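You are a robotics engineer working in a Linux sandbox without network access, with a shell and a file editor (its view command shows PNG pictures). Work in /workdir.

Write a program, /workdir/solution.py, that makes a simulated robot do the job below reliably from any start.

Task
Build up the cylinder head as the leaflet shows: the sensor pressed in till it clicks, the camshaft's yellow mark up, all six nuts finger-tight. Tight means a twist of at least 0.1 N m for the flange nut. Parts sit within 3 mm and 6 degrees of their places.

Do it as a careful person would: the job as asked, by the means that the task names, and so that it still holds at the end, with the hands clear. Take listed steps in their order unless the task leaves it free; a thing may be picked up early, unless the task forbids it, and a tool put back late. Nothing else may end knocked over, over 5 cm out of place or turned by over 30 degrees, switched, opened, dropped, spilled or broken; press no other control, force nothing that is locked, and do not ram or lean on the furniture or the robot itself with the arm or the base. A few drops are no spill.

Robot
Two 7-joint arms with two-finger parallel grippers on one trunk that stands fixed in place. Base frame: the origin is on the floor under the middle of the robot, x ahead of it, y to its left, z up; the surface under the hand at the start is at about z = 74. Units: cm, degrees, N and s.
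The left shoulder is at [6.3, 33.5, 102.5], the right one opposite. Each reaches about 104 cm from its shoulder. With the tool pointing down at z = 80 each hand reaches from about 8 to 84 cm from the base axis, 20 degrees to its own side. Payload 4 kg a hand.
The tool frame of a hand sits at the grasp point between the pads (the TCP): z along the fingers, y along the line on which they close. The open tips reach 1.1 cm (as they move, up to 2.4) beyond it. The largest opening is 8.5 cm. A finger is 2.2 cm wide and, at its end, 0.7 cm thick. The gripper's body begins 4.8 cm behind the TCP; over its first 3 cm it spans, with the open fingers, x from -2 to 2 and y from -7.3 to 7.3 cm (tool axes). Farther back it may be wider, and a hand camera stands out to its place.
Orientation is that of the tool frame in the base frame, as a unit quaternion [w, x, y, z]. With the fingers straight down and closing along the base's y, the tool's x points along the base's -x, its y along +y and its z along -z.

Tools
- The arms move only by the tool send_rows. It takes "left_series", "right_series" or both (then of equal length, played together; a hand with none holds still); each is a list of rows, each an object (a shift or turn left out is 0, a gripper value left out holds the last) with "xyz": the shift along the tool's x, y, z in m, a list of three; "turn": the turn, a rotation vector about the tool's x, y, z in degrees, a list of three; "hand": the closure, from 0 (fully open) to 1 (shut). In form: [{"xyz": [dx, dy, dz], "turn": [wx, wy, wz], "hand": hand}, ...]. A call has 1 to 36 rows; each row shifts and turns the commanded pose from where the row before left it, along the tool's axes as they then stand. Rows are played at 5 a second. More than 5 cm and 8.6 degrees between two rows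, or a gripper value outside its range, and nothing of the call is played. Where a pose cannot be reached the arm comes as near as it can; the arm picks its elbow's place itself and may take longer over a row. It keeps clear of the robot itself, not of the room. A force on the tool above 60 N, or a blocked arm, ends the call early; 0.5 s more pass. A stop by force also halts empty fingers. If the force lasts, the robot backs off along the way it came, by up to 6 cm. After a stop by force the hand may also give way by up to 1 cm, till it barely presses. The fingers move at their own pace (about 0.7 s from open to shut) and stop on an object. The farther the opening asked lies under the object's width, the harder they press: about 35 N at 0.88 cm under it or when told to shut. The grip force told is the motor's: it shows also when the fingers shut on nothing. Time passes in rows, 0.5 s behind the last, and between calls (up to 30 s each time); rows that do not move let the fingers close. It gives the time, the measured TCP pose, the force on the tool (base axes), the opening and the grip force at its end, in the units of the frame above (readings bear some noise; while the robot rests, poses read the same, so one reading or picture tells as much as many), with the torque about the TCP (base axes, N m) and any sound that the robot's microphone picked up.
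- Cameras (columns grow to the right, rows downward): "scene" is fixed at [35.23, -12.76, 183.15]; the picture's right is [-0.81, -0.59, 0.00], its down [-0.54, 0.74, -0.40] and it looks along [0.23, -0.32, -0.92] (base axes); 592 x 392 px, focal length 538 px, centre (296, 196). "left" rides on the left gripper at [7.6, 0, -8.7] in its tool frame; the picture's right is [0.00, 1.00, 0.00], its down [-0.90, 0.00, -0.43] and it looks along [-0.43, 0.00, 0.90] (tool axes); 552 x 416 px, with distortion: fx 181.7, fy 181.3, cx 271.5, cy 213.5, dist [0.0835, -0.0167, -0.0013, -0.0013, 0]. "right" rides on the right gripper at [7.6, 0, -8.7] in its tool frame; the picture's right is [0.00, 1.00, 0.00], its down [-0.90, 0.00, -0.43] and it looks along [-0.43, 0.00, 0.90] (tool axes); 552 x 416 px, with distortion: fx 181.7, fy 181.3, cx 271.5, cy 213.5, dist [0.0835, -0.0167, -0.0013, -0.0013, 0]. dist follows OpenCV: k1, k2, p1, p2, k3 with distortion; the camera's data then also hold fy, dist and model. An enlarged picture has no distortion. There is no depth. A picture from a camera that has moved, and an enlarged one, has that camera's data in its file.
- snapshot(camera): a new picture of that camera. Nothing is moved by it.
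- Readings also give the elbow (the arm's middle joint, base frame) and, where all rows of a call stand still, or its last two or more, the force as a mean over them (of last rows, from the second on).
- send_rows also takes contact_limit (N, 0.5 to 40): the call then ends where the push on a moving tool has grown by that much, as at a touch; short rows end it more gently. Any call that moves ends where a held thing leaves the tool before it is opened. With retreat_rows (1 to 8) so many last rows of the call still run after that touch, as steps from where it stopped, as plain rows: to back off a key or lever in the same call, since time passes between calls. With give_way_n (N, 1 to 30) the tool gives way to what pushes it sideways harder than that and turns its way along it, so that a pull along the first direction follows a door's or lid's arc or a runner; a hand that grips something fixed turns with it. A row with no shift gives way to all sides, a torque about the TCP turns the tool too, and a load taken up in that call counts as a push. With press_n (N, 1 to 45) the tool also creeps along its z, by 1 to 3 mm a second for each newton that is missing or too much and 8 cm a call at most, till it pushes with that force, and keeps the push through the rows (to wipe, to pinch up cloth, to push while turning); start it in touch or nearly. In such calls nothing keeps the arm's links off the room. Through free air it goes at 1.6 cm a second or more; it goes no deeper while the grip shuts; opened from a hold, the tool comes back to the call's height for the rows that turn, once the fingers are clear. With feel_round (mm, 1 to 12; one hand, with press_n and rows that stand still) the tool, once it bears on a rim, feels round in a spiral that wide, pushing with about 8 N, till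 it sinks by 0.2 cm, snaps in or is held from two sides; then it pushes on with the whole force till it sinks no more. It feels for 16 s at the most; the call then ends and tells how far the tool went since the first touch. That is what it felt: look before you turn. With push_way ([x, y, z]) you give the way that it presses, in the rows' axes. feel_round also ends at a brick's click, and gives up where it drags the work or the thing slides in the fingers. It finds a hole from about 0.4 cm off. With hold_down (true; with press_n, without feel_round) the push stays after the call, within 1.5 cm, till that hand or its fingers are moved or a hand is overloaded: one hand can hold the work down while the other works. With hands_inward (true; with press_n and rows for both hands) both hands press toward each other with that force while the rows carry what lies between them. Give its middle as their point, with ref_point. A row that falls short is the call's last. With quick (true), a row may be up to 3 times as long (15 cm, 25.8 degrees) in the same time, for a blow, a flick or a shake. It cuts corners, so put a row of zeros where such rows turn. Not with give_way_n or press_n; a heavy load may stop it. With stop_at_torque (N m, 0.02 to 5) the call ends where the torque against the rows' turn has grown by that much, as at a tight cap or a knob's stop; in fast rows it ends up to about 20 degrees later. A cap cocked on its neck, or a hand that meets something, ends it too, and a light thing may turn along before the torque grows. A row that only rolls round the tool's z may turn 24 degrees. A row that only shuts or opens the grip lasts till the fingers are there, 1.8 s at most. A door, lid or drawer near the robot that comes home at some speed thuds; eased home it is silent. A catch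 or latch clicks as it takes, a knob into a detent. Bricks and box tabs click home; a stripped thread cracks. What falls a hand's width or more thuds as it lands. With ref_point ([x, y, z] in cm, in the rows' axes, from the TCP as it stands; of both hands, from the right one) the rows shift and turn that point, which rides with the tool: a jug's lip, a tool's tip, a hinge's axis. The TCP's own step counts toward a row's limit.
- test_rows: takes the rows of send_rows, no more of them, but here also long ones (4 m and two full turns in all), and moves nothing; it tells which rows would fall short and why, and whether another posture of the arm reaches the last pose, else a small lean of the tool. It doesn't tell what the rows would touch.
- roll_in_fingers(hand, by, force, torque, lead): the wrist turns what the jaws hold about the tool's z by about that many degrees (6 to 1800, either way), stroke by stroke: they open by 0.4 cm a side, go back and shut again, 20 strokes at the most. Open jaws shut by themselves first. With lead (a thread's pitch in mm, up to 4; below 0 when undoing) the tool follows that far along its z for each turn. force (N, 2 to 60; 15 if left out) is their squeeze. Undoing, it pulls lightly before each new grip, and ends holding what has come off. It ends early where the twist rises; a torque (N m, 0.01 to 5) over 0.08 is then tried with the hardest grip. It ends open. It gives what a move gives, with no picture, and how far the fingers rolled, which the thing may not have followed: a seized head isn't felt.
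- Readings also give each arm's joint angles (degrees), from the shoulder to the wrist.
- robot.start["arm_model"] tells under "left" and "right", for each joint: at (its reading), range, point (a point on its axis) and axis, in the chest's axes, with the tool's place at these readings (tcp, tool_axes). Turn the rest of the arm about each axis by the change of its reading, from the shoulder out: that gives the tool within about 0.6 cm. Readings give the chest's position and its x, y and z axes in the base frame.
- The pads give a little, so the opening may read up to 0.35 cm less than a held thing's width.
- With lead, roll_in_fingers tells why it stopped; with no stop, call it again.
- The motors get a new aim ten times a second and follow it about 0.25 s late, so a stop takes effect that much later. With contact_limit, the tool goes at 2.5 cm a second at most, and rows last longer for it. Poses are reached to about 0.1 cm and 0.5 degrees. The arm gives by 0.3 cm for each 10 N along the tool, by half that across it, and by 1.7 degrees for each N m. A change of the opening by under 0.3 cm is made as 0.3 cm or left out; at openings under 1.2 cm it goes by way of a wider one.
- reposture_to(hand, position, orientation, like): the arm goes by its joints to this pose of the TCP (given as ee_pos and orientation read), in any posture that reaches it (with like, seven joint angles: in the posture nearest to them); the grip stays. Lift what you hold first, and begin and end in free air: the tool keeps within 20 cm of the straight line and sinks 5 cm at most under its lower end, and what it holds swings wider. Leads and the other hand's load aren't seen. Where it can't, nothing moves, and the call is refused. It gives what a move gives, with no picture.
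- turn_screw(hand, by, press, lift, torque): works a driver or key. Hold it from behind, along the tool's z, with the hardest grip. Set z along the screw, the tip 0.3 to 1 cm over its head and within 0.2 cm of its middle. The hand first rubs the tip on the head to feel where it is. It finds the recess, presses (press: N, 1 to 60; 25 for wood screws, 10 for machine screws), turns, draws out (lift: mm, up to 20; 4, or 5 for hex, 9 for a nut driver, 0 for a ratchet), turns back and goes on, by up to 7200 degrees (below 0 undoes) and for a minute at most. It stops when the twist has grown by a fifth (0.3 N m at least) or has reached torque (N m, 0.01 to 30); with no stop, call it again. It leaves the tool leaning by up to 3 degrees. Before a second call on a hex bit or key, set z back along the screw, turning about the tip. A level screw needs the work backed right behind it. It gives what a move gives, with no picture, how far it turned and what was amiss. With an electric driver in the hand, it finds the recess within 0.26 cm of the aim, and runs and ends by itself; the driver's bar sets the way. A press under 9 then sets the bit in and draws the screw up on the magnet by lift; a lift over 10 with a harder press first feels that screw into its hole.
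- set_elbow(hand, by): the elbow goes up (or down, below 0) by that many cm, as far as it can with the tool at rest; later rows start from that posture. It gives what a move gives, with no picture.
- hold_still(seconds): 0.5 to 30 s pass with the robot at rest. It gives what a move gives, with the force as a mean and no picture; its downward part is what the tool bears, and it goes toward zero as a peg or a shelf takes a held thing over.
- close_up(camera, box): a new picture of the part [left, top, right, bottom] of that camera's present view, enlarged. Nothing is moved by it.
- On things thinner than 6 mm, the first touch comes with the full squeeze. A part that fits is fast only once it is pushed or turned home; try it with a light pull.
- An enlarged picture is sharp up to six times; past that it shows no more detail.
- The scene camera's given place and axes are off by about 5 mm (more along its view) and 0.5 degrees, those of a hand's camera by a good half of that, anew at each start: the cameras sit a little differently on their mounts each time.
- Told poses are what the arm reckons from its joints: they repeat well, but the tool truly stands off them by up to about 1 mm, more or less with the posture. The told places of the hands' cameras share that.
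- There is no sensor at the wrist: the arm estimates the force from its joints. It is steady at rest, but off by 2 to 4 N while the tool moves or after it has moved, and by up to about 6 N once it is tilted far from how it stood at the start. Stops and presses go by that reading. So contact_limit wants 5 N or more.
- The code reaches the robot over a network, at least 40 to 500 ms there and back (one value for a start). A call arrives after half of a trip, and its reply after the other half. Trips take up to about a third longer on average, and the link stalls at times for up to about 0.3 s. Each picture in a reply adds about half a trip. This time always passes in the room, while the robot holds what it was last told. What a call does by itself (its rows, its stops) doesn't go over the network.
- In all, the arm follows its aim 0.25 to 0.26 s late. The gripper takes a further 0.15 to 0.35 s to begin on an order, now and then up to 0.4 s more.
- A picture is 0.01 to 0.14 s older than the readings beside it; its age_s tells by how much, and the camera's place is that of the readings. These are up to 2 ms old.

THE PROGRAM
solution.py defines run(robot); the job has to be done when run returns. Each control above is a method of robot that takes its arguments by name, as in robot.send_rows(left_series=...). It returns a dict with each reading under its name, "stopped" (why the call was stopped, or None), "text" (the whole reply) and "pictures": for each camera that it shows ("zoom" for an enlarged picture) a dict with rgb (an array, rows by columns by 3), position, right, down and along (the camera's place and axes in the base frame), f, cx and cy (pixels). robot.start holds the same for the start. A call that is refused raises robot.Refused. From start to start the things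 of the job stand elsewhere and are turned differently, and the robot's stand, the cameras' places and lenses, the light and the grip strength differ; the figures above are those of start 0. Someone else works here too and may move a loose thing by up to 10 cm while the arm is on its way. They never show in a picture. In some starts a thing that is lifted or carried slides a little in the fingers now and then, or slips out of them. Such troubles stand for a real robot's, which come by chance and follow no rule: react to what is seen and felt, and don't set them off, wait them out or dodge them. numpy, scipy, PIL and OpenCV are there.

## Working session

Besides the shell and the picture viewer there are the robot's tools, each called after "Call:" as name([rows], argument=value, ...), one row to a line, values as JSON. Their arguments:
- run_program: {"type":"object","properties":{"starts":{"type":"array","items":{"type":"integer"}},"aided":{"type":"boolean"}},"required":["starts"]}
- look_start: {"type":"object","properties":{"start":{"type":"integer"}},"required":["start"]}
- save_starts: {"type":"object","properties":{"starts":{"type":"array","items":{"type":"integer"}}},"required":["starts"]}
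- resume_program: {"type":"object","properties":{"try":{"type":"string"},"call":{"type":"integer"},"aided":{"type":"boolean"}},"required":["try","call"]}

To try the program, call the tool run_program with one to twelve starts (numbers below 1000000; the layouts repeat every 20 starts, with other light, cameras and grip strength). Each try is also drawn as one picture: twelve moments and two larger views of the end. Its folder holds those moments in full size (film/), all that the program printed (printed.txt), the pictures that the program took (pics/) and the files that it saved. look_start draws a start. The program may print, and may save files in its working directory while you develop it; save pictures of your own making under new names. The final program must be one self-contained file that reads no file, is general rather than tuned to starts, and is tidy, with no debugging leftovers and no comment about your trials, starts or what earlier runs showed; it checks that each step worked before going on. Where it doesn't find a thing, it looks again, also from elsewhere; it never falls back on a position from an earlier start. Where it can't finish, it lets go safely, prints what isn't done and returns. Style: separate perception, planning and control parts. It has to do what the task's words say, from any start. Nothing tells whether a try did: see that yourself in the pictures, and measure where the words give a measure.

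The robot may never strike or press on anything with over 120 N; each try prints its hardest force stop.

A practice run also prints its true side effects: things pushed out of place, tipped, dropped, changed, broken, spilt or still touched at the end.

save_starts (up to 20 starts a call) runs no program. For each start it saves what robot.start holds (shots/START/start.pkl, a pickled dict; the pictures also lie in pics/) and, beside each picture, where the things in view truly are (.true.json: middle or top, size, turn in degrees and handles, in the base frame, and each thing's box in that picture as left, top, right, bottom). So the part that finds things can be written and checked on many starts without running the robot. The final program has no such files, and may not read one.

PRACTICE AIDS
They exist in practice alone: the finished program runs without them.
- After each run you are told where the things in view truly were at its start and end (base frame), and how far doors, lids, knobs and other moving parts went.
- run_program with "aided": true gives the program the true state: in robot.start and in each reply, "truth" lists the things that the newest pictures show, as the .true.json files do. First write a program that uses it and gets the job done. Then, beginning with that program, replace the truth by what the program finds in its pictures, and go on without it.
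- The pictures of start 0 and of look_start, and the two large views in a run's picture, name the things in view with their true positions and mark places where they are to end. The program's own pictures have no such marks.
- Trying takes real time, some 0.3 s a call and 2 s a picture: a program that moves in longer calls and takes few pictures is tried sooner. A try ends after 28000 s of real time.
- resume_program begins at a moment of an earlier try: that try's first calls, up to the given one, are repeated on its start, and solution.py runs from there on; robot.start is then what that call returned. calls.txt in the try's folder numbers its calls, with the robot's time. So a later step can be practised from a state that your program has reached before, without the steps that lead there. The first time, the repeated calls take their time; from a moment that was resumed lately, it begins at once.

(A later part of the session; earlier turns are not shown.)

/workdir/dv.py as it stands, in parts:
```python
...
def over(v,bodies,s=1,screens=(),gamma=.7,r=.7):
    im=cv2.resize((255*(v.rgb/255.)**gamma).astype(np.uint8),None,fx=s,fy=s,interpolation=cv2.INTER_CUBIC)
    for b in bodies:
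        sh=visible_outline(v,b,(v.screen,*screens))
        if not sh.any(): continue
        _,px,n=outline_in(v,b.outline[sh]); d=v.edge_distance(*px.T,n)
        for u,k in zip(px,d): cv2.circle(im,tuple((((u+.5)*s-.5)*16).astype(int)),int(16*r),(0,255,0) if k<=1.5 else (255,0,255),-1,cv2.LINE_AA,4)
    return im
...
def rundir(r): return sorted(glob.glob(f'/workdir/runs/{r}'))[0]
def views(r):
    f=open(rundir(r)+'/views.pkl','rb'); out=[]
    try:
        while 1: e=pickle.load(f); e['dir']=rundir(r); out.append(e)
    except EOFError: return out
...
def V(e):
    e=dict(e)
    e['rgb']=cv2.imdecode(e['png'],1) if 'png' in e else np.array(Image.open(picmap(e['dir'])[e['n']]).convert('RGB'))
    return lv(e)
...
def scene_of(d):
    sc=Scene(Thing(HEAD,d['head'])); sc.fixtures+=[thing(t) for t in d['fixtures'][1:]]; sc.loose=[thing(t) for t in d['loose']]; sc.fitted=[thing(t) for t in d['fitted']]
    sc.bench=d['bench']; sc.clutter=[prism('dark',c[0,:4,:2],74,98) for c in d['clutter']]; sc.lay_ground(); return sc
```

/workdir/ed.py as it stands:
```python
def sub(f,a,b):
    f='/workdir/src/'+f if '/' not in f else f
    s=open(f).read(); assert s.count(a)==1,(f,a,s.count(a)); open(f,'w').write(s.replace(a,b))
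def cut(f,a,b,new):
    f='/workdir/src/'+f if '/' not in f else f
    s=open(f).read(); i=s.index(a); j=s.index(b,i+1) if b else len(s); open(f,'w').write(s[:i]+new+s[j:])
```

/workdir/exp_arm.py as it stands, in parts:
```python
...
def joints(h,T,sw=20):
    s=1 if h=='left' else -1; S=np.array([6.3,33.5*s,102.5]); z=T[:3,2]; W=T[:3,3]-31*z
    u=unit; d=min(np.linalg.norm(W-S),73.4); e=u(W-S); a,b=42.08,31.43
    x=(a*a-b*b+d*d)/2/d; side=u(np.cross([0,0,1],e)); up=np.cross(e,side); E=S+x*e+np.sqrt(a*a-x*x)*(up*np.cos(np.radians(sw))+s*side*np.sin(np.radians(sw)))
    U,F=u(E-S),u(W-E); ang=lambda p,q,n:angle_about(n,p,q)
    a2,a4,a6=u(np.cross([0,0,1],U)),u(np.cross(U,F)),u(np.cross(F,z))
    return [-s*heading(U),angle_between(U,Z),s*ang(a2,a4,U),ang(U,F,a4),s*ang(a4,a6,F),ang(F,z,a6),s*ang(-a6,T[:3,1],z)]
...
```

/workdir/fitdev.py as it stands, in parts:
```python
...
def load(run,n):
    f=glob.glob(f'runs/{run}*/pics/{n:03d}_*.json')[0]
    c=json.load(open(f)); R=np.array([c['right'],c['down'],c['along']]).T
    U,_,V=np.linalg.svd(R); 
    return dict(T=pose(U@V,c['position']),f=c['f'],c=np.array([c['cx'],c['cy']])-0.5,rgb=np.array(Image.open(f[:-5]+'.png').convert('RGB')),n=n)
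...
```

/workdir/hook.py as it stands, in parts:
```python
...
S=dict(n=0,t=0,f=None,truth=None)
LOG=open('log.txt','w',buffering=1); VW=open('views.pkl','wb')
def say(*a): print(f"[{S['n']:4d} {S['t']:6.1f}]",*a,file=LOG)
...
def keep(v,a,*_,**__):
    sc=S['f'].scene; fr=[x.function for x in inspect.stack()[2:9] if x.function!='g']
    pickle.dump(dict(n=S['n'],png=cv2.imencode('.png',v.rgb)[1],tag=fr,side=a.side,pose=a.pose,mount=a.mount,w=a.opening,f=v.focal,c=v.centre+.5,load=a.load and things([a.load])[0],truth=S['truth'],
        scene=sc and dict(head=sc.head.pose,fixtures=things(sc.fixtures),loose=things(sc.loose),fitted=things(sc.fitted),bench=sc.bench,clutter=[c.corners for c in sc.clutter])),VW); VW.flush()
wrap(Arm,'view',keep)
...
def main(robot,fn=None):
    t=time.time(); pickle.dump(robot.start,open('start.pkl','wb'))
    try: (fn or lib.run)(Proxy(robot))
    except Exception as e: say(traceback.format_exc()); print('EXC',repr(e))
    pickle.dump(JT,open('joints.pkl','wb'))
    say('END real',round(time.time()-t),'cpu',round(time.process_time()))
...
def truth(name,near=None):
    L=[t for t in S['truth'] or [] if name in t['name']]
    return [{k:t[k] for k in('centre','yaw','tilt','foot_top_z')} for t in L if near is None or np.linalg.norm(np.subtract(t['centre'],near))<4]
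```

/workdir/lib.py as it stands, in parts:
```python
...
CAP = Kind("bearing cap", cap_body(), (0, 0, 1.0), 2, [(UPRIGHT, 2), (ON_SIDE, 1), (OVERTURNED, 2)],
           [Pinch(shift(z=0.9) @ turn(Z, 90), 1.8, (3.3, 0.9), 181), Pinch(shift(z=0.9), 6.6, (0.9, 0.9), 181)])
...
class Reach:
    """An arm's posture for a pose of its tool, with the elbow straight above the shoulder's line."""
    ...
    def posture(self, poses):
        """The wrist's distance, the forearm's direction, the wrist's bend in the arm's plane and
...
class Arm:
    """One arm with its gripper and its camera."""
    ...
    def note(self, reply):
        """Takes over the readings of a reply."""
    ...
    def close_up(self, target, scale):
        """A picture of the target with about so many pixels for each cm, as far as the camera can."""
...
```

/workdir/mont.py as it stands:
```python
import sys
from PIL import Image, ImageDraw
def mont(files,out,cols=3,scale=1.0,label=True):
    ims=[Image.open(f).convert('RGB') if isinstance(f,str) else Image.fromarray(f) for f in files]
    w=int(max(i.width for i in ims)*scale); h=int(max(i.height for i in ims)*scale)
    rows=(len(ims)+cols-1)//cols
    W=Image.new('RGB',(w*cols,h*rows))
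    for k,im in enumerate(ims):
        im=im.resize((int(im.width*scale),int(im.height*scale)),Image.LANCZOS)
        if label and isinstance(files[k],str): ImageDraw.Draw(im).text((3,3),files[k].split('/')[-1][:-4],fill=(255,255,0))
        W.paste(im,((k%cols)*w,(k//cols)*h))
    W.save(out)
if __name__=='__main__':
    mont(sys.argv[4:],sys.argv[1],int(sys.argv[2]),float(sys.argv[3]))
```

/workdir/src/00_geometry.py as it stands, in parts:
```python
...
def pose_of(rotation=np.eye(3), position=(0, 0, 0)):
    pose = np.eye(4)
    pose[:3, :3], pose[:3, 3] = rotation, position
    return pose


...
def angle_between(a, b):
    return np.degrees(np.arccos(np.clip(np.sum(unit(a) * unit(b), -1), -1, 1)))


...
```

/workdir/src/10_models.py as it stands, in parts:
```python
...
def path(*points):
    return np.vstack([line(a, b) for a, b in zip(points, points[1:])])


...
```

```bash
cd /workdir; export OMP_NUM_THREADS=1 OPENBLAS_NUM_THREADS=1; cat > b1.py <<'E'
from dv import *
np.set_printoptions(suppress=True,linewidth=200,precision=2)
L=views('020_start58')
for e in L:
    if 289<=e['n']<=297:
        print(e['n'],e['tag'][:3],[ (t['centre'],t['yaw'],t['tilt']) for t in e['truth'] if 'cap' in t['name'] and 'centre' in t])
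J=pickle.load(open(rundir('020_start58')+'/joints.pkl','rb'))
for j in J:
    if abs(j[1][0]-80)<5 and abs(j[1][1]+9)<5 and j[1][2]<95: print(j)
ims=[]
for e in L:
    if e['n'] in (295,297):
        v=V(e); sc=scene_of(e['scene']); ims.append(over(v,[t.body for t in sc.fitted if t.kind is CAP],1))
Image.fromarray(np.hstack(ims)).save('v/b1.png')
E
python3 b1.py | cut -c1-220 | head -40; grep -n "^22[0-9]" runs/020_start58/calls.txt | cut -c1-400
```

```text
220:220 439.5 s close_up
221:221 442.2 s send_rows
222:222 444.0 s send_rows
223:223 446.0 s send_rows
224:224 448.2 s send_rows
225:225 450.0 s send_rows
226:226 452.2 s send_rows
227:227 460.4 s send_rows
228:228 463.0 s send_rows
229:229 465.5 s send_rowsTraceback (most recent call last):
  File "/workdir/b1.py", line 3, in <module>
    L=views('020_start58')
  File "/workdir/dv.py", line 34, in views
    f=open(rundir(r)+'/views.pkl','rb'); out=[]
FileNotFoundError: [Errno 2] No such file or directory: '/workdir/runs/020_start58/views.pkl'
```

View /workdir/v/b1.png

```text
The path /workdir/v/b1.png does not exist. Please provide a valid path.
```

```bash
cd /workdir; ls -la runs/020_start*/views.pkl; ls runs/020_start58; ls runs/019_start8 runs/015_start20; du -sh runs; df -h . | tail -1; ls scenes | head -50 | tr '\n' ' '; ls shots/0
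```

```text
-rw-r--r-- 1 agent agent 17791898 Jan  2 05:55 runs/020_start40/views.pkl
-rw-r--r-- 1 agent agent 36753776 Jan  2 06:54 runs/020_start43/views.pkl
-rw-r--r-- 1 agent agent 38480348 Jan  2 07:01 runs/020_start50/views.pkl
-rw-r--r-- 1 agent agent 40741983 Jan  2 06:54 runs/020_start52/views.pkl
-rw-r--r-- 1 agent agent 32413907 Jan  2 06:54 runs/020_start57/views.pkl
calls.txt
film.png
joints.pkl
log.txt
printed.txt
scene.pkl
solution.py
start.pkl
runs/015_start20:
calls.txt
film.png
log.pkl
printed.txt
solution.py

runs/019_start8:
calls.txt
film.png
joints.pkl
log.txt
printed.txt
scene.pkl
solution.py
start.pkl
views.pkl
557M	runs
/dev/vda        252G  2.2G   80G   3% /
0.pkl 1.pkl 10.pkl 11.pkl 12.pkl 13.pkl 14.pkl 15.pkl 16.pkl 17.pkl 18.pkl 19.pkl 2.pkl 5.pkl 6.pkl 7.pkl 8.pkl 9.pkl n0.pkl n1.pkl n10.pkl n11.pkl n12.pkl n13.pkl n14.pkl n15.pkl n16.pkl n17.pkl n18.pkl n19.pkl n2.pkl n6.pkl n7.pkl n8.pkl n9.pkl pics
start.pkl
```

```bash
cd /workdir; export OMP_NUM_THREADS=1 OPENBLAS_NUM_THREADS=1; python3 - <<'E'
from ed import *
sub('hook.py',"VW=open('views.pkl','wb')","os.makedirs('views',exist_ok=True)")
sub('hook.py',"for c in sc.clutter])),VW); VW.flush()","for c in sc.clutter])),open(f\"views/{S['n']:04d}.pkl\",'wb'))")
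sub('dv.py',"def views(r):\n","def views(r,lo=0,hi=9999):\n    import os\n    if os.path.isdir(rundir(r)+'/views'): return [dict(pickle.load(open(f,'rb')),dir=rundir(r)) for f in sorted(glob.glob(rundir(r)+'/views/*.pkl')) if lo<=int(f[-8:-4])<=hi]\n")
E
cat > b1.py <<'E'
from dv import *
np.set_printoptions(suppress=True,linewidth=200,precision=2)
J=pickle.load(open(rundir('020_start58')+'/joints.pkl','rb'))
st=pickle.load(open(rundir('020_start58')+'/start.pkl','rb'))
R=Reach(st,'right'); print(R.shoulder,R.longest)
for j in J:
    if abs(j[1][0]-80)<6 and abs(j[1][1]+9)<5 and j[1][2]<95:
        w,x,y,z=j[2]; P=pose_of(Rotation.from_quat([x,y,z,w]).as_matrix(),j[1]); d,f,dip,b,tw=R.posture(P)
        print(j[0],j[1],j[3],j[4],'dist %.1f dip %.0f bend %.0f tw %.0f lean %.0f'%(d,dip,b,tw,angle_between(P[:3,2],-Z)))
E
python3 b1.py | cut -c1-220 | head -40
```

```text
[  5.99 -33.   102.48] 73.03268841569711
right [81.67, -7.89, 80.41] [24.6, 73.0, 8.9, 26.5, 3.6, 65.2, -114.9] [42.81, -16.81, 114.71] dist 71.6 dip 65 bend 67 tw 118 lean 20
right [82.13, -7.8, 78.08] [24.3, 75.4, 8.9, 25.2, 3.5, 63.9, -114.6] [43.39, -16.72, 113.0] dist 71.8 dip 63 bend 66 tw 117 lean 20
right [82.39, -7.79, 77.64] [24.2, 76.4, 8.9, 23.7, 3.4, 64.3, -114.5] [43.59, -16.8, 112.29] dist 72.0 dip 64 bend 66 tw 117 lean 20
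right [82.39, -7.81, 77.74] [24.3, 76.0, 9.0, 24.7, 3.5, 63.6, -114.7] [43.51, -16.71, 112.59] dist 71.9 dip 63 bend 65 tw 117 lean 20
right [81.4, -8.29, 77.94] [24.0, 76.8, 9.0, 21.6, 3.0, 68.5, -113.6] [43.7, -16.91, 112.01] dist 72.2 dip 68 bend 70 tw 116 lean 18
right [81.42, -8.33, 77.97] [23.9, 76.8, 9.0, 21.5, 3.1, 68.6, -113.6] [43.7, -16.91, 112.01] dist 72.3 dip 68 bend 70 tw 116 lean 18
right [80.49, -8.86, 78.24] [23.7, 77.5, 9.1, 18.8, 2.8, 73.1, -112.7] [43.91, -16.99, 111.5] dist 72.6 dip 73 bend 74 tw 115 lean 16
right [77.73, -10.51, 80.28] [22.8, 80.5, 8.9, 7.3, 3.4, 88.6, -97.8] [44.5, -17.41, 109.29] dist 73.4 dip 89 bend 89 tw 99 lean 13
right [77.41, -10.71, 80.53] [22.0, 83.0, 8.6, 0.8, 3.0, 93.4, -97.5] [44.9, -17.8, 107.52] dist 73.6 dip 94 bend 94 tw 98 lean 12
right [77.63, -10.64, 83.93] [23.4, 72.9, 8.7, 18.3, 3.7, 83.0, -97.3] [43.1, -17.51, 114.71] dist 72.7 dip 83 bend 85 tw 99 lean 13Traceback (most recent call last):
  File "<stdin>", line 2, in <module>
  File "/workdir/ed.py", line 3, in sub
    s=open(f).read(); assert s.count(a)==1,(f,a,s.count(a)); open(f,'w').write(s.replace(a,b))
      ~~~~^^^
FileNotFoundError: [Errno 2] No such file or directory: '/workdir/src/hook.py'
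```

```bash
cd /workdir; for s in 40 44; do echo "== $s"; grep -E "TROUBLE|SLID|SURVEY|SHOVE|searched|END" runs/020_start$s/log.txt | cut -c1-250 | head -24; done; echo; awk '/^\[ 19[5-9]/,/^\[ 27[0-9]/' runs/020_start56/log.txt | cut -c1-230 | head -60
```

```text
== 40
[  26   38.6] SURVEY [54.8, -45.57, 74.0] -134.98 {'head': 1, 'leaflet': 1, 'tray': 1, 'block': 1, 'rest': 1, 'camshaft': 1, 'cap': 3, 'follower': 4, 'adjuster': 4, 'sensor': 1, 'nut': 6} clutter [] cal [True, True] cpu 15
[ 134  280.0] TROUBLE take the roller follower is not where it was
[ 141  290.4]   searched 1 lacks False ['follower[-26.46, 16.86, 0.65] up[-0.0, 0.0, 1.0] s0.78']
[ 153  318.3] TROUBLE take the roller follower did not come up
[ 159  329.8]   searched 1 lacks False ['follower[-44.64, 3.46, 0.65] up[0.0, -0.0, 1.0] s0.79']
== 44
[  79   96.1] SURVEY [65.98, 16.51, 74.0] -90.13 {'head': 1, 'leaflet': 1, 'tray': 1, 'rest': 1, 'block': 1, 'nut': 7, 'follower': 5, 'cap': 14, 'adjuster': 4, 'sensor': 1} clutter [] cal [True, True] cpu 57
[ 155  264.4] TROUBLE take the roller follower is not where it was
[ 219  357.8]   searched 14 lacks True ['follower[-42.55, -11.79, 0.65] up[-0.0, 0.0, 1.0] s0.80', 'follower[-27.27, -3.96, 1.5] up[0.0, -0.0, 1.0] s0.75']

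[ 196  335.2]   head s 0.84 814 [0.03, 0.02, -0.03, -0.01, 0.02, 0.1]
[ 196  335.2]   seated s 0.83 [-0.02, -0.0, -0.1, 0.01, 0.25, 0.08]
[ 198  348.7]    . send_rows r 36  [1.56, -37.99, 12.77] F [-3.4, -0.7, 1.2] w 8.52  {'right hand out of reach, approached as far as the arm can': 'row 30 (row 30: the arm would meet the other arm; short by 3.2 cm and 3.0 degrees)
[ 200  350.5]    . send_rows r 10  [1.6, -38.06, 12.78] F [-2.9, -0.6, 1.2] w 8.52  {'right hand out of reach, approached as far as the arm can': 'row 2 (row 2: the arm would meet the other arm; short by 2.0 cm and 2.0 degrees)'}
[ 201  351.6]    . send_rows r 10  [1.6, -38.06, 12.78] F [-2.9, -0.7, 1.1] w 8.52  {'right hand out of reach, approached as far as the arm can': 'row 2 (row 2: the arm would meet the other arm; short by 2.0 cm and 2.0 degrees)'}
[ 201  351.6] TROUBLE travel the arm did not get where it was sent
[ 204  354.6]    . send_rows r 3  [1.42, -38.04, 13.07] F [-1.3, -1.2, 0.4] w 8.52  {'right hand out of reach, approached as far as the arm can': 'row 1 (row 1: the arm would meet the other arm; short by 1.8 cm and 0.0 degrees)'}
[ 204  354.6]   backed off [1.42, -38.04, 13.07] load False
[ 206  357.0]   swept [1.6, -38.06] 0
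[ 206  357.0]   searched 1 lacks False []
[ 208  360.5]   head s 0.78 894 [0.02, 0.04, 0.0, -0.0, 0.01, -0.19]
[ 208  360.5]   seated s 0.78 [-0.05, 0.0, -0.03, 0.54, 0.13, -0.2]
[ 210  365.0]   head s 0.76 865 [0.01, 0.04, -0.01, -0.0, 0.01, -0.2]
[ 210  365.0]   seated s 0.75 [-0.01, -0.01, -0.03, 0.28, 0.05, 0.51]
[ 212  369.5]   head s 0.78 901 [0.04, 0.01, -0.01, -0.0, 0.01, -0.18]
[ 212  369.5]   seated s 0.76 [0.04, -0.02, 0.0, 0.33, -0.01, 0.09]
[ 214  373.4]   head s 0.79 773 [0.04, -0.01, -0.0, -0.0, 0.0, -0.14]
[ 214  373.4]   seated s 0.74 [-0.01, 0.0, 0.0, 0.15, 0.22, 0.1]
[ 215  379.0]    . send_rows r 13  [-2.14, -13.89, 13.05] F [-2.4, -3.1, 0.9] w 8.52  {'right hand out of reach, approached as far as the arm can': 'row 5 (row 5: the arm would meet the other arm; short by 0.4 cm and 1.0 degrees)'
[ 216  380.3]    . send_rows r 9  [-2.09, -13.87, 13.04] F [-2.3, -3.2, 1.0] w 8.52  {'right hand out of reach, approached as far as the arm can': 'row 2 (row 2: the arm would meet the other arm; short by 1.9 cm and 4.0 degrees)'}
[ 217  381.5]    . send_rows r 9  [-2.1, -13.87, 13.05] F [-2.1, -3.3, 1.1] w 8.52  {'right hand out of reach, approached as far as the arm can': 'row 2 (row 2: the arm would meet the other arm; short by 1.9 cm and 4.0 degrees)'}
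[ 217  381.5] TROUBLE travel the arm did not get where it was sent
[ 220  385.5]    . send_rows r 3  [-2.9, -14.13, 16.53] F [-3.1, -2.2, -0.7] w 8.52  {'right hand out of reach, approached as far as the arm can': 'row 2 (row 2: the arm would meet the other arm; short by 0.4 cm and 0.0 degrees)'}
[ 220  385.5]   backed off [-2.9, -14.13, 16.53] load False
[ 224  396.3]   swept [-2.1, -13.87] 1
[ 224  396.3]   searched 1 lacks False ['cap[7.2, -11.69, 1.0] up[0.0, -0.0, 1.0] s0.92', 'sensor[-12.05, -14.02, 0.93] up[-1.0, 0.0, 0.0] s0.75', 'cap[-2.41, -17.56, 0.88] up[-1.0, -0.0, 0.0] s0.49', 'cap[-9.46, -17.56, 0.88] up[
[ 226  402.1]   head s 0.8 690 [-0.03, 0.01, -0.01, -0.0, -0.0, -0.09]
[ 226  402.1]   seated s 0.79 [-0.01, -0.02, 0.04, -0.36, -0.14, 0.03]
[ 228  404.8]   head s 0.83 821 [-0.02, -0.01, -0.01, -0.0, -0.0, -0.09]
[ 228  404.8]   seated s 0.8 [-0.01, -0.02, 0.03, 0.04, -0.14, 0.54]
[ 230  408.1]   head s 0.8 819 [0.02, -0.03, -0.02, -0.01, -0.01, -0.1]
[ 230  408.1]   seated s 0.79 [0.01, -0.0, -0.05, -0.24, -0.1, 0.3]
[ 232  412.1]   head s 0.83 842 [0.06, -0.05, -0.02, -0.01, 0.0, -0.04]
[ 232  412.1]   seated s 0.77 [-0.03, -0.02, 0.04, 0.22, -0.1, -0.1]
[ 234  444.6]   looked sensor[-12.07, -14.03, 0.93] up[-1.0, -0.0, 0.0] s0.82 => ['sensor[-12.07, -14.03, 0.94] up[-1.0, -0.0, 0.0] s0.82']
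[ 234  444.6] SHOVE l sensor[-12.07, -14.03, 0.94] up[-1.0, -0.0, 0.0] s0.82 from [-15.63, -13.89, 2.9] lean 12 [5.38, 0.45, 0.0]
[ 239  491.4]   shoved sensor[-7.07, -13.57, 0.94] up[-1.0, -0.0, 0.0] s0.82
[ 241  507.0]    . send_rows r 35  [4.51, -35.27, 13.38] F [-2.9, -1.6, 0.1] w 8.52  {'right hand out of reach, approached as far as the arm can': 'row 29 (row 29: the arm would meet the other arm; short by 3.6 cm and 2.0 degrees)
[ 242  508.4]    . send_rows r 9  [4.38, -35.21, 13.43] F [-2.2, -2.5, 0.0] w 8.52  {'right hand out of reach, approached as far as the arm can': 'row 2 (row 2: the arm would meet the other arm; short by 1.9 cm and 1.0 degrees)'}
[ 243  509.9]    . send_rows r 9  [4.4, -35.21, 13.43] F [-2.1, -2.4, -0.1] w 8.52  {'right hand out of reach, approached as far as the arm can': 'row 2 (row 2: the arm would meet the other arm; short by 2.0 cm and 1.0 degrees)'}
[ 243  509.9] TROUBLE travel the arm did not get where it was sent
[ 246  513.9]    . send_rows r 3  [4.4, -35.21, 13.43] F [-2.4, -2.5, -0.1] w 8.52  {'right hand out of reach, approached as far as the arm can': 'row 1 (row 1: the arm would meet the other arm; short by 2.0 cm and 0.0 degrees)'}
[ 246  513.9]   backed off [4.4, -35.21, 13.43] load False
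[ 249  516.8]   swept [4.4, -35.21] 1
[ 249  516.8]   searched 1 lacks False []
[ 251  522.2]   head s 0.78 899 [0.01, 0.03, -0.0, -0.0, 0.02, -0.17]
[ 251  522.2]   seated s 0.74 [-0.04, 0.0, -0.04, 0.48, 0.04, -0.19]
[ 253  525.1]   head s 0.76 870 [0.0, 0.05, -0.01, -0.0, 0.01, -0.18]
[ 253  525.1]   seated s 0.77 [-0.01, -0.01, -0.02, 0.36, 0.14, 0.53]
[ 255  528.0]   head s 0.79 905 [0.02, -0.0, -0.01, -0.0, 0.01, -0.17]
[ 255  528.0]   seated s 0.75 [0.04, -0.02, 0.01, 0.38, -0.03, 0.12]
[ 257  531.0]   head s 0.79 766 [0.05, -0.01, -0.0, -0.0, 0.0, -0.16]
[ 257  531.0]   seated s 0.72 [-0.01, 0.0, 0.01, 0.18, 0.08, 0.16]
[ 258  535.3]    . send_rows r 10  [-0.98, -14.58, 12.69] F [-2.9, -1.1, -0.2] w 8.52  {'right hand out of reach, approached as far as the arm can': 'row 5 (row 5: the arm would meet the other arm; short by 1.7 cm and 2.0 degrees)
[ 259  536.7]    . send_rows r 7  [-1.07, -14.65, 12.68] F [-2.5, -1.4, 0.5] w 8.52  {'right hand out of reach, approached as far as the arm can': 'row 2 (row 2: the arm would meet the other arm; short by 1.9 cm and 2.0 degrees)'}
[ 260  538.2]    . send_rows r 7  [-1.07, -14.65, 12.69] F [-2.5, -1.4, 0.3] w 8.52  {'right hand out of reach, approached as far as the arm can': 'row 2 (row 2: the arm would meet the other arm; short by 1.9 cm and 2.0 degrees)'}
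[ 260  538.2] TROUBLE travel the arm did not get where it was sent
[ 263  542.4]   backed off [-1.93, -15.12, 16.35] load False
[ 267  553.5]   swept [-1.07, -14.65] 1
[ 267  553.5]   searched 1 lacks False ['cap[7.2, -11.69, 1.0] up[0.0, -0.0, 1.0] s0.92', 'sensor[-8.36, -15.32, 0.94] up[-1.0, 0.0, 0.0] s0.81', 'cap[-1.13, -17.74, 0.88] up[-1.0, -0.0, -0.0] s0.55']
```

```bash
cd /workdir; cat ed.py; python3 - <<'E'
from ed import *
sub('../hook.py',"VW=open('views.pkl','wb')","os.makedirs('views',exist_ok=True)")
sub('../hook.py',"for c in sc.clutter])),VW); VW.flush()","for c in sc.clutter])),open(f\"views/{S['n']:04d}.pkl\",'wb'))")
sub('../dv.py',"def views(r):\n","def views(r,lo=0,hi=9999):\n    import os\n    if os.path.isdir(rundir(r)+'/views'): return [dict(pickle.load(open(f,'rb')),dir=rundir(r)) for f in sorted(glob.glob(rundir(r)+'/views/*.pkl')) if lo<=int(f[-8:-4])<=hi]\n")
E
sed -n 288,298p runs/020_start58/calls.txt; grep -A8 "TAKE . camshaft" runs/020_start52/log.txt | cut -c1-200; tail -30 runs/020_start58/log.txt | cut -c1-260; grep -c TROUBLE runs/020_start58/log.txt;  grep -E "TROUBLE|PUT|TAKE" runs/020_start58/log.txt | tail -32 | cut -c1-150
```

```text
def sub(f,a,b):
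    f='/workdir/src/'+f if '/' not in f else f
    s=open(f).read(); assert s.count(a)==1,(f,a,s.count(a)); open(f,'w').write(s.replace(a,b))
def cut(f,a,b,new):
    f='/workdir/src/'+f if '/' not in f else f
    s=open(f).read(); i=s.index(a); j=s.index(b,i+1) if b else len(s); open(f,'w').write(s[:i]+new+s[j:])
288 607.6 s send_rows
289 608.0 s close_up
290 610.1 s send_rows
291 613.6 s send_rows
292 644.9 s send_rows
293 676.2 s send_rows
294 679.5 s send_rows
295 680.1 s close_up
296 683.3 s send_rows
297 683.7 s close_up
298 685.7 s send_rows
[ 240  549.1] TAKE l camshaft[-7.59, 15.31, 2.31] up[-0.08, -0.2, 0.98] s0.77 cost 6.55 w 1.9 lean 19 15 hold [5.25, 0.0, 1.64] -> [-0.0, -0.0, 11.3]
[ 242  561.0]   lying [0.03, -0.03, 0.0, 0.0, -0.01, -0.01] s 0.83 402
[ 246  570.5]   held w 1.85 F [0.0, 0.3, -4.7] M [-0.05, 0.16, -0.02]
[ 248  574.7]   inhand  s 0.81 [0.01, 0.0, 0.08, -0.39, -1.37, 0.1] true-fit [0.03, 0.06, 0.05] tilt 17
[ 248  574.7]   head s 0.82 433 [-0.03, 0.04, 0.01, 0.0, -0.0, 0.09]
[ 250  583.2]    . send_rows l 20 {'contact_limit': 6.0} [-5.27, -0.46, 12.89] F [2.4, 2.2, -1.6] w 1.85 stopped in row 20 (left hand): the force on the tool changed 
[ 250  583.2]   lower True [0.05, -0.02, -0.0]
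[ 252  586.3]   PUT camshaft stop [0.0, -0.0, 11.3]
[ 254  589.2]   looked camshaft[-2.51, 0.03, 11.28] up[-0.0, -0.27, 0.96] s0.76 => ['camshaft[-2.51, 0.03, 11.28] up[-0.0, -0.27, 0.96] s0.76']
[ 254  589.2] TAKE l camshaft[-2.51, 0.03, 11.28] up[-0.0, -0.27, 0.96] s0.76 cost 1.85 w 1.9 lean 8 8 hold [5.25, -0.0, 1.24] -> [-0.0, 0.0, 11.3]
[ 256  593.7]   lying [0.04, 0.0, -0.0, -0.01, -0.03, 0.03] s 0.83 386
[ 260  602.1]   held w 1.85 F [-1.3, 1.8, -5.3] M [0.09, -0.28, -0.07]
[ 262  604.9]   inhand  s 0.77 [0.0, -0.0, 0.06, -0.12, -0.91, -0.02] true-fit [-0.02, 0.05, 0.1] tilt 2
[ 262  604.9]   head s 0.83 471 [-0.04, 0.03, 0.01, 0.0, 0.0, 0.13]
[ 264  612.7]   lower True [-0.0, -0.0, -0.0]
[ 266  616.2]   PUT camshaft seat [0.0, -0.0, 11.3]
[ 268  619.0]   head s 0.83 1302 [-0.05, 0.02, -0.0, -0.0, -0.0, 0.13]
[ 268  619.0]   seated s 0.76 [-0.05, 0.03, -0.04, 0.5, 0.03, -0.19]
[1177 2690.1]   swept [-52.0, 0.0] 1
[1180 2698.8]   swept [54.0, 0.0] 0
[1180 2698.8]   searched 14 lacks True ['nut[12.53, -11.99, 0.5] up[-0.0, -0.0, 1.0] s0.81']
[1180 2698.8] TROUBLE choose no further bearing cap is to be seen
[1183 2703.9]   backed off [51.91, -5.25, 29.88] load False
[1185 2706.0]   swept [51.84, -5.22] 0
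[1188 2710.6]   swept [0.0, 2.0] 1
[1192 2721.2]   swept [-34.0, 2.0] 1
[1195 2730.5]   swept [36.0, 2.0] 0
[1198 2740.1]   swept [-17.0, 14.0] 0
[1202 2750.5]   swept [17.0, 14.0] 1
[1203 2754.6]    . send_rows r 13  [2.09, -2.56, 25.87] F [-0.6, -0.6, 0.9] w 8.52  {'right hand out of reach, approached as far as the arm can': 'row 7 (row 7: joint 1 at its end (1 is at the shoulder); short by 3.8 cm and 4.0 degrees)'}
[1204 2755.9]    . send_rows r 8  [1.97, -2.69, 25.86] F [-0.4, -0.5, 0.4] w 8.52  {'right hand out of reach, approached as far as the arm can': 'row 2 (row 2: joint 1 at its end (1 is at the shoulder); short by 2.1 cm and 2.0 degrees)'}
[1205 2757.2]    . send_rows r 8  [1.82, -2.79, 25.97] F [-0.8, -0.6, 0.4] w 8.52  {'right hand out of reach, approached as far as the arm can': 'row 2 (row 2: joint 1 at its end (1 is at the shoulder); short by 2.1 cm and 2.0 degrees)'}
[1205 2757.2] TROUBLE travel the arm did not get where it was sent
[1208 2761.1]    . send_rows r 3  [1.89, -2.8, 26.5] F [-1.6, -0.5, 1.3] w 8.52  {'right hand out of reach, approached as far as the arm can': 'row 1 (row 1: joint 1 at its end (1 is at the shoulder); short by 1.5 cm and 0.0 degrees)'}
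[1208 2761.1]   backed off [1.89, -2.8, 26.5] load False
[1211 2763.2]   swept [1.82, -2.79] 1
[1214 2767.2]   swept [0.0, 2.0] 1
[1218 2777.9]   swept [-34.0, 2.0] 1
[1221 2787.5]   swept [36.0, 2.0] 0
[1224 2797.2]   swept [-17.0, 14.0] 0
[1228 2807.6]   swept [17.0, 14.0] 1
[1229 2811.8]    . send_rows r 13  [1.95, -2.67, 25.98] F [-2.5, -0.5, 0.5] w 8.52  {'right hand out of reach, approached as far as the arm can': 'row 7 (row 7: joint 1 at its end (1 is at the shoulder); short by 3.6 cm and 3.0 degrees)'}
[1230 2813.1]    . send_rows r 8  [1.86, -2.8, 26.0] F [-1.4, -0.9, 1.0] w 8.52  {'right hand out of reach, approached as far as the arm can': 'row 2 (row 2: joint 1 at its end (1 is at the shoulder); short by 2.1 cm and 2.0 degrees)'}
[1231 2814.4]    . send_rows r 8  [1.6, -2.87, 26.0] F [-2.0, -0.9, 1.9] w 8.52  {'right hand out of reach, approached as far as the arm can': 'row 2 (row 2: joint 1 at its end (1 is at the shoulder); short by 2.1 cm and 2.0 degrees)'}
[1231 2814.4] TROUBLE travel the arm did not get where it was sent
[1234 2818.3]    . send_rows r 3  [1.73, -2.89, 26.53] F [-1.4, -1.8, 0.9] w 8.52  {'right hand out of reach, approached as far as the arm can': 'row 1 (row 1: joint 1 at its end (1 is at the shoulder); short by 1.5 cm and 0.0 degrees)'}
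[1234 2818.3]   backed off [1.73, -2.89, 26.53] load False
[1235 2823.2] END real 5566 cpu 523
22
[ 281  591.2] TAKE r cap[51.65, -7.72, 1.0] up[0.0, -0.0, 1.0] s0.90 cost 1.19 w 1.8 lean 0 0 hold [-0.0, 0.0, 3.59] -> [10.5, 0.0, 11.55]
[ 293  676.2]   PUT cap seat [10.5, 0.0, 11.3]
[ 297  683.3] TROUBLE inspect the bearing cap does not sit in its place
[ 308  702.1] TAKE r cap[30.82, -6.63, 1.0] up[0.0, -0.0, 1.0] s0.83 cost 1.19 w 1.8 lean 0 0 hold [0.0, -0.0, 3.59] -> [10.5, 0.0, 11.55]
[ 320  726.5]   PUT cap seat [10.5, 0.0, 11.3]
[ 349  789.2] TROUBLE secure the bearing cap does not go home
[ 416  934.0] TROUBLE secure the bearing cap does not go home
[ 477 1066.7] TROUBLE secure the bearing cap does not go home
[ 538 1201.3] TROUBLE secure the bearing cap does not go home
[ 588 1302.8] TROUBLE secure the bearing cap does not go home
[ 630 1384.8] TROUBLE secure the bearing cap does not go home
[ 668 1458.5] TROUBLE secure the bearing cap does not go home
[ 708 1536.5] TROUBLE secure the bearing cap does not go home
[ 732 1581.6] TAKE r cap[10.61, 0.03, 12.27] up[-0.03, 0.01, 1.0] s0.68 cost 1.47 w 6.6 lean 14 15 hold [-0.23, -0.0, 2.52] -> [-10.5, 0.0, 11.3]
[ 744 1605.5]   PUT cap seat [-10.5, 0.0, 11.3]
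[ 780 1685.2] TROUBLE secure the bearing cap does not go home
[ 817 1757.6] TROUBLE secure the bearing cap does not go home
[ 827 1773.3] TROUBLE inspect the bearing cap does not sit in its place
[ 866 1947.8] TAKE l cap[-10.4, -0.0, 14.03] up[-0.02, -0.02, 1.0] s0.83 cost 4.3 w 1.8 lean 16 15 hold [-2.23, -0.0, 3.32] -> [-10.5, -0.0, 12.8]
[ 878 1970.2]   PUT cap seat [-10.5, 0.0, 11.3]
[ 911 2039.0] TROUBLE secure the bearing cap does not go home
[ 954 2122.8] TROUBLE inspect the bearing cap does not sit in its place
[ 988 2294.8] TAKE l cap[-10.44, -0.0, 14.06] up[-0.0, -0.0, 1.0] s0.87 cost 2.27 w 1.8 lean 15 15 hold [0.77, 0.0, 4.14] -> [-10.5, 0.0, 11.3]
[1000 2316.9]   PUT cap seat [-10.5, 0.0, 11.3]
[1035 2391.4] TROUBLE secure the bearing cap does not go home
[1056 2429.8] TROUBLE inspect the bearing cap does not sit in its place
[1069 2450.8] TROUBLE inspect the bearing cap does not sit in its place
[1120 2564.4] TAKE r cap[-10.43, -0.02, 14.08] up[-0.01, 0.01, 1.0] s0.79 cost 1.45 w 6.6 lean 14 15 hold [-0.23, -0.0, 2.52] -> [10.5, 0.0, 11.3]
[1132 2588.7]   PUT cap seat [10.5, 0.0, 11.3]
[1180 2698.8] TROUBLE choose no further bearing cap is to be seen
[1205 2757.2] TROUBLE travel the arm did not get where it was sent
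[1231 2814.4] TROUBLE travel the arm did not get where it was sentTraceback (most recent call last):
  File "<stdin>", line 2, in <module>
  File "/workdir/ed.py", line 3, in sub
    s=open(f).read(); assert s.count(a)==1,(f,a,s.count(a)); open(f,'w').write(s.replace(a,b))
      ~~~~^^^
FileNotFoundError: [Errno 2] No such file or directory: '../hook.py'
```

View /workdir/runs/020_start58/film.png

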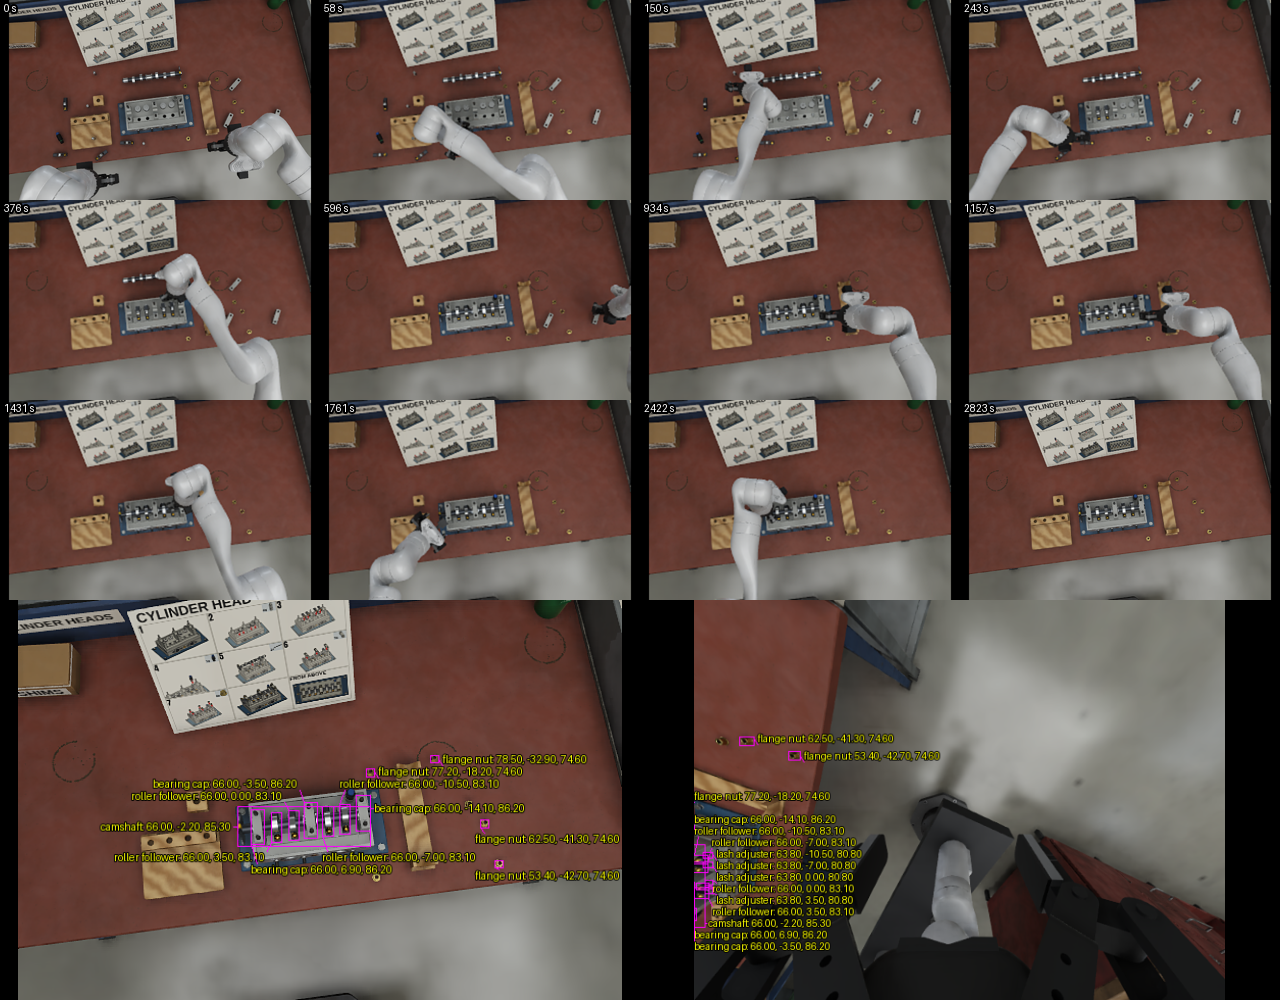

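```bash
cd /workdir; python3 - <<'E'
from ed import *
sub('./hook.py',"VW=open('views.pkl','wb')","os.makedirs('views',exist_ok=True)")
sub('./hook.py',"for c in sc.clutter])),VW); VW.flush()","for c in sc.clutter])),open(f\"views/{S['n']:04d}.pkl\",'wb'))")
sub('./dv.py',"def views(r):\n","def views(r,lo=0,hi=9999):\n    import os\n    if os.path.isdir(rundir(r)+'/views'): return [dict(pickle.load(open(f,'rb')),dir=rundir(r)) for f in sorted(glob.glob(rundir(r)+'/views/*.pkl')) if lo<=int(f[-8:-4])<=hi]\n")
E
cat > solution.py <<'E'
import sys; sys.path.insert(0,'/workdir'); import hook
from hook import *
def exp(robot):
    now=robot.start; robot.start=pickle.load(open('/workdir/runs/020_start58/start.pkl','rb'))
    a=Arm(robot,'right'); a.note(now)
    p=a.close_up(np.array([66,-14,86.2]),45); print(truth('cap'),truth('camshaft'))
    robot.close_up(camera='scene',box=[330,280,430,346]); print(truth('cap'))
def run(robot): hook.main(robot,exp)
E
```

```text
(no output)
```

Call:
resume_program(try="020_start58", call=294, aided=true)

```text
start 58: the program ran to its end; ended at 680 s after 2 calls; force stops 0; side effects: none; picture: runs/021_start58/film.png
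truly, at the start (base frame, cm): lash adjuster middle [73.3, 25.3, 75.8], turned 10.0 degrees; roller follower middle [75.8, 35.3, 74.9], turned -93.0 degrees; lash adjuster middle [54.2, 3.0, 75.8], turned -52.0 degrees; roller follower middle [51.7, 21.4, 74.9], turned -149.0 degrees; lash adjuster middle [87.9, 21.1, 75.8], turned -2.0 degrees; roller follower middle [55.5, 10.1, 74.9], turned -7.0 degrees; lash adjuster middle [58.9, 23.7, 76.7], turned 29.0 degrees; roller follower middle [54.2, 38.7, 74.9], turned -5.0 degrees; camshaft middle [82.8, -4.0, 76.2], turned 89.0 degrees; bearing cap middle [58.3, -55.1, 74.9], turned 61.0 degrees; bearing cap middle [74.8, -40.1, 74.9], turned -140.0 degrees; bearing cap middle [59.4, -34.3, 74.9], turned 55.0 degrees; flange nut middle [77.2, -18.2, 74.6], turned 13.0 degrees; flange nut middle [62.5, -41.3, 74.6], turned 65.0 degrees; flange nut middle [53.4, -42.7, 74.6], turned 114.0 degrees; flange nut middle [78.5, -32.9, 74.6], turned 124.0 degrees
truly, at the end (base frame, cm): lash adjuster middle [63.8, -10.5, 80.8], turned 11.0 degrees; roller follower middle [66.0, 0.0, 83.1], turned -90.0 degrees; lash adjuster middle [63.8, 0.0, 80.8], turned -12.0 degrees; roller follower middle [66.0, -7.0, 83.1], turned -90.0 degrees; lash adjuster middle [63.8, -7.0, 80.8], turned 33.0 degrees; roller follower middle [66.0, -10.5, 83.1], turned -90.0 degrees; lash adjuster middle [63.8, 3.5, 80.8], turned 75.0 degrees; roller follower middle [66.0, 3.5, 83.1], turned -90.0 degrees; camshaft middle [66.0, -2.2, 85.3], turned -90.0 degrees; bearing cap middle [66.0, -14.0, 86.2], turned 90.0 degrees; bearing cap middle [66.0, -3.5, 86.2], turned -90.0 degrees; bearing cap middle [59.4, -34.3, 74.9], turned 55.0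 degrees; flange nut middle [77.2, -18.2, 74.6], turned 13.0 degrees; flange nut middle [62.5, -41.3, 74.6], turned 65.0 degrees; flange nut middle [53.4, -42.7, 74.6], turned 114.0 degrees; flange nut middle [78.5, -32.9, 74.6], turned 124.0 degrees
[{'centre': [66.0, -14.0, 86.2], 'yaw': 90.0, 'tilt': 0, 'foot_top_z': [85.3, 87.1]}, {'centre': [66.0, -3.5, 86.2], 'yaw': -90.0, 'tilt': 0, 'foot_top_z': [85.3, 87.1]}, {'centre': [59.4, -34.3, 74.9], 'yaw': 55.0, 'tilt': 0, 'foot_top_z': [74.0, 75.8]}] [{'centre': [66.0, -2.2, 85.3], 'yaw': -90.0, 'tilt': 0, 'foot_top_z': [82.0, 88.6]}]
[{'centre': [66.0, -14.0, 86.2], 'yaw': 90.0, 'tilt': 0, 'foot_top_z': [85.3, 87.1]}, {'centre': [66.0, -3.5, 86.2], 'yaw': -90.0, 'tilt': 0, 'foot_top_z': [85.3, 87.1]}, {'centre': [59.4, -34.3, 74.9], 'yaw': 55.0, 'tilt': 0, 'foot_top_z': [74.0, 75.8]}]
```

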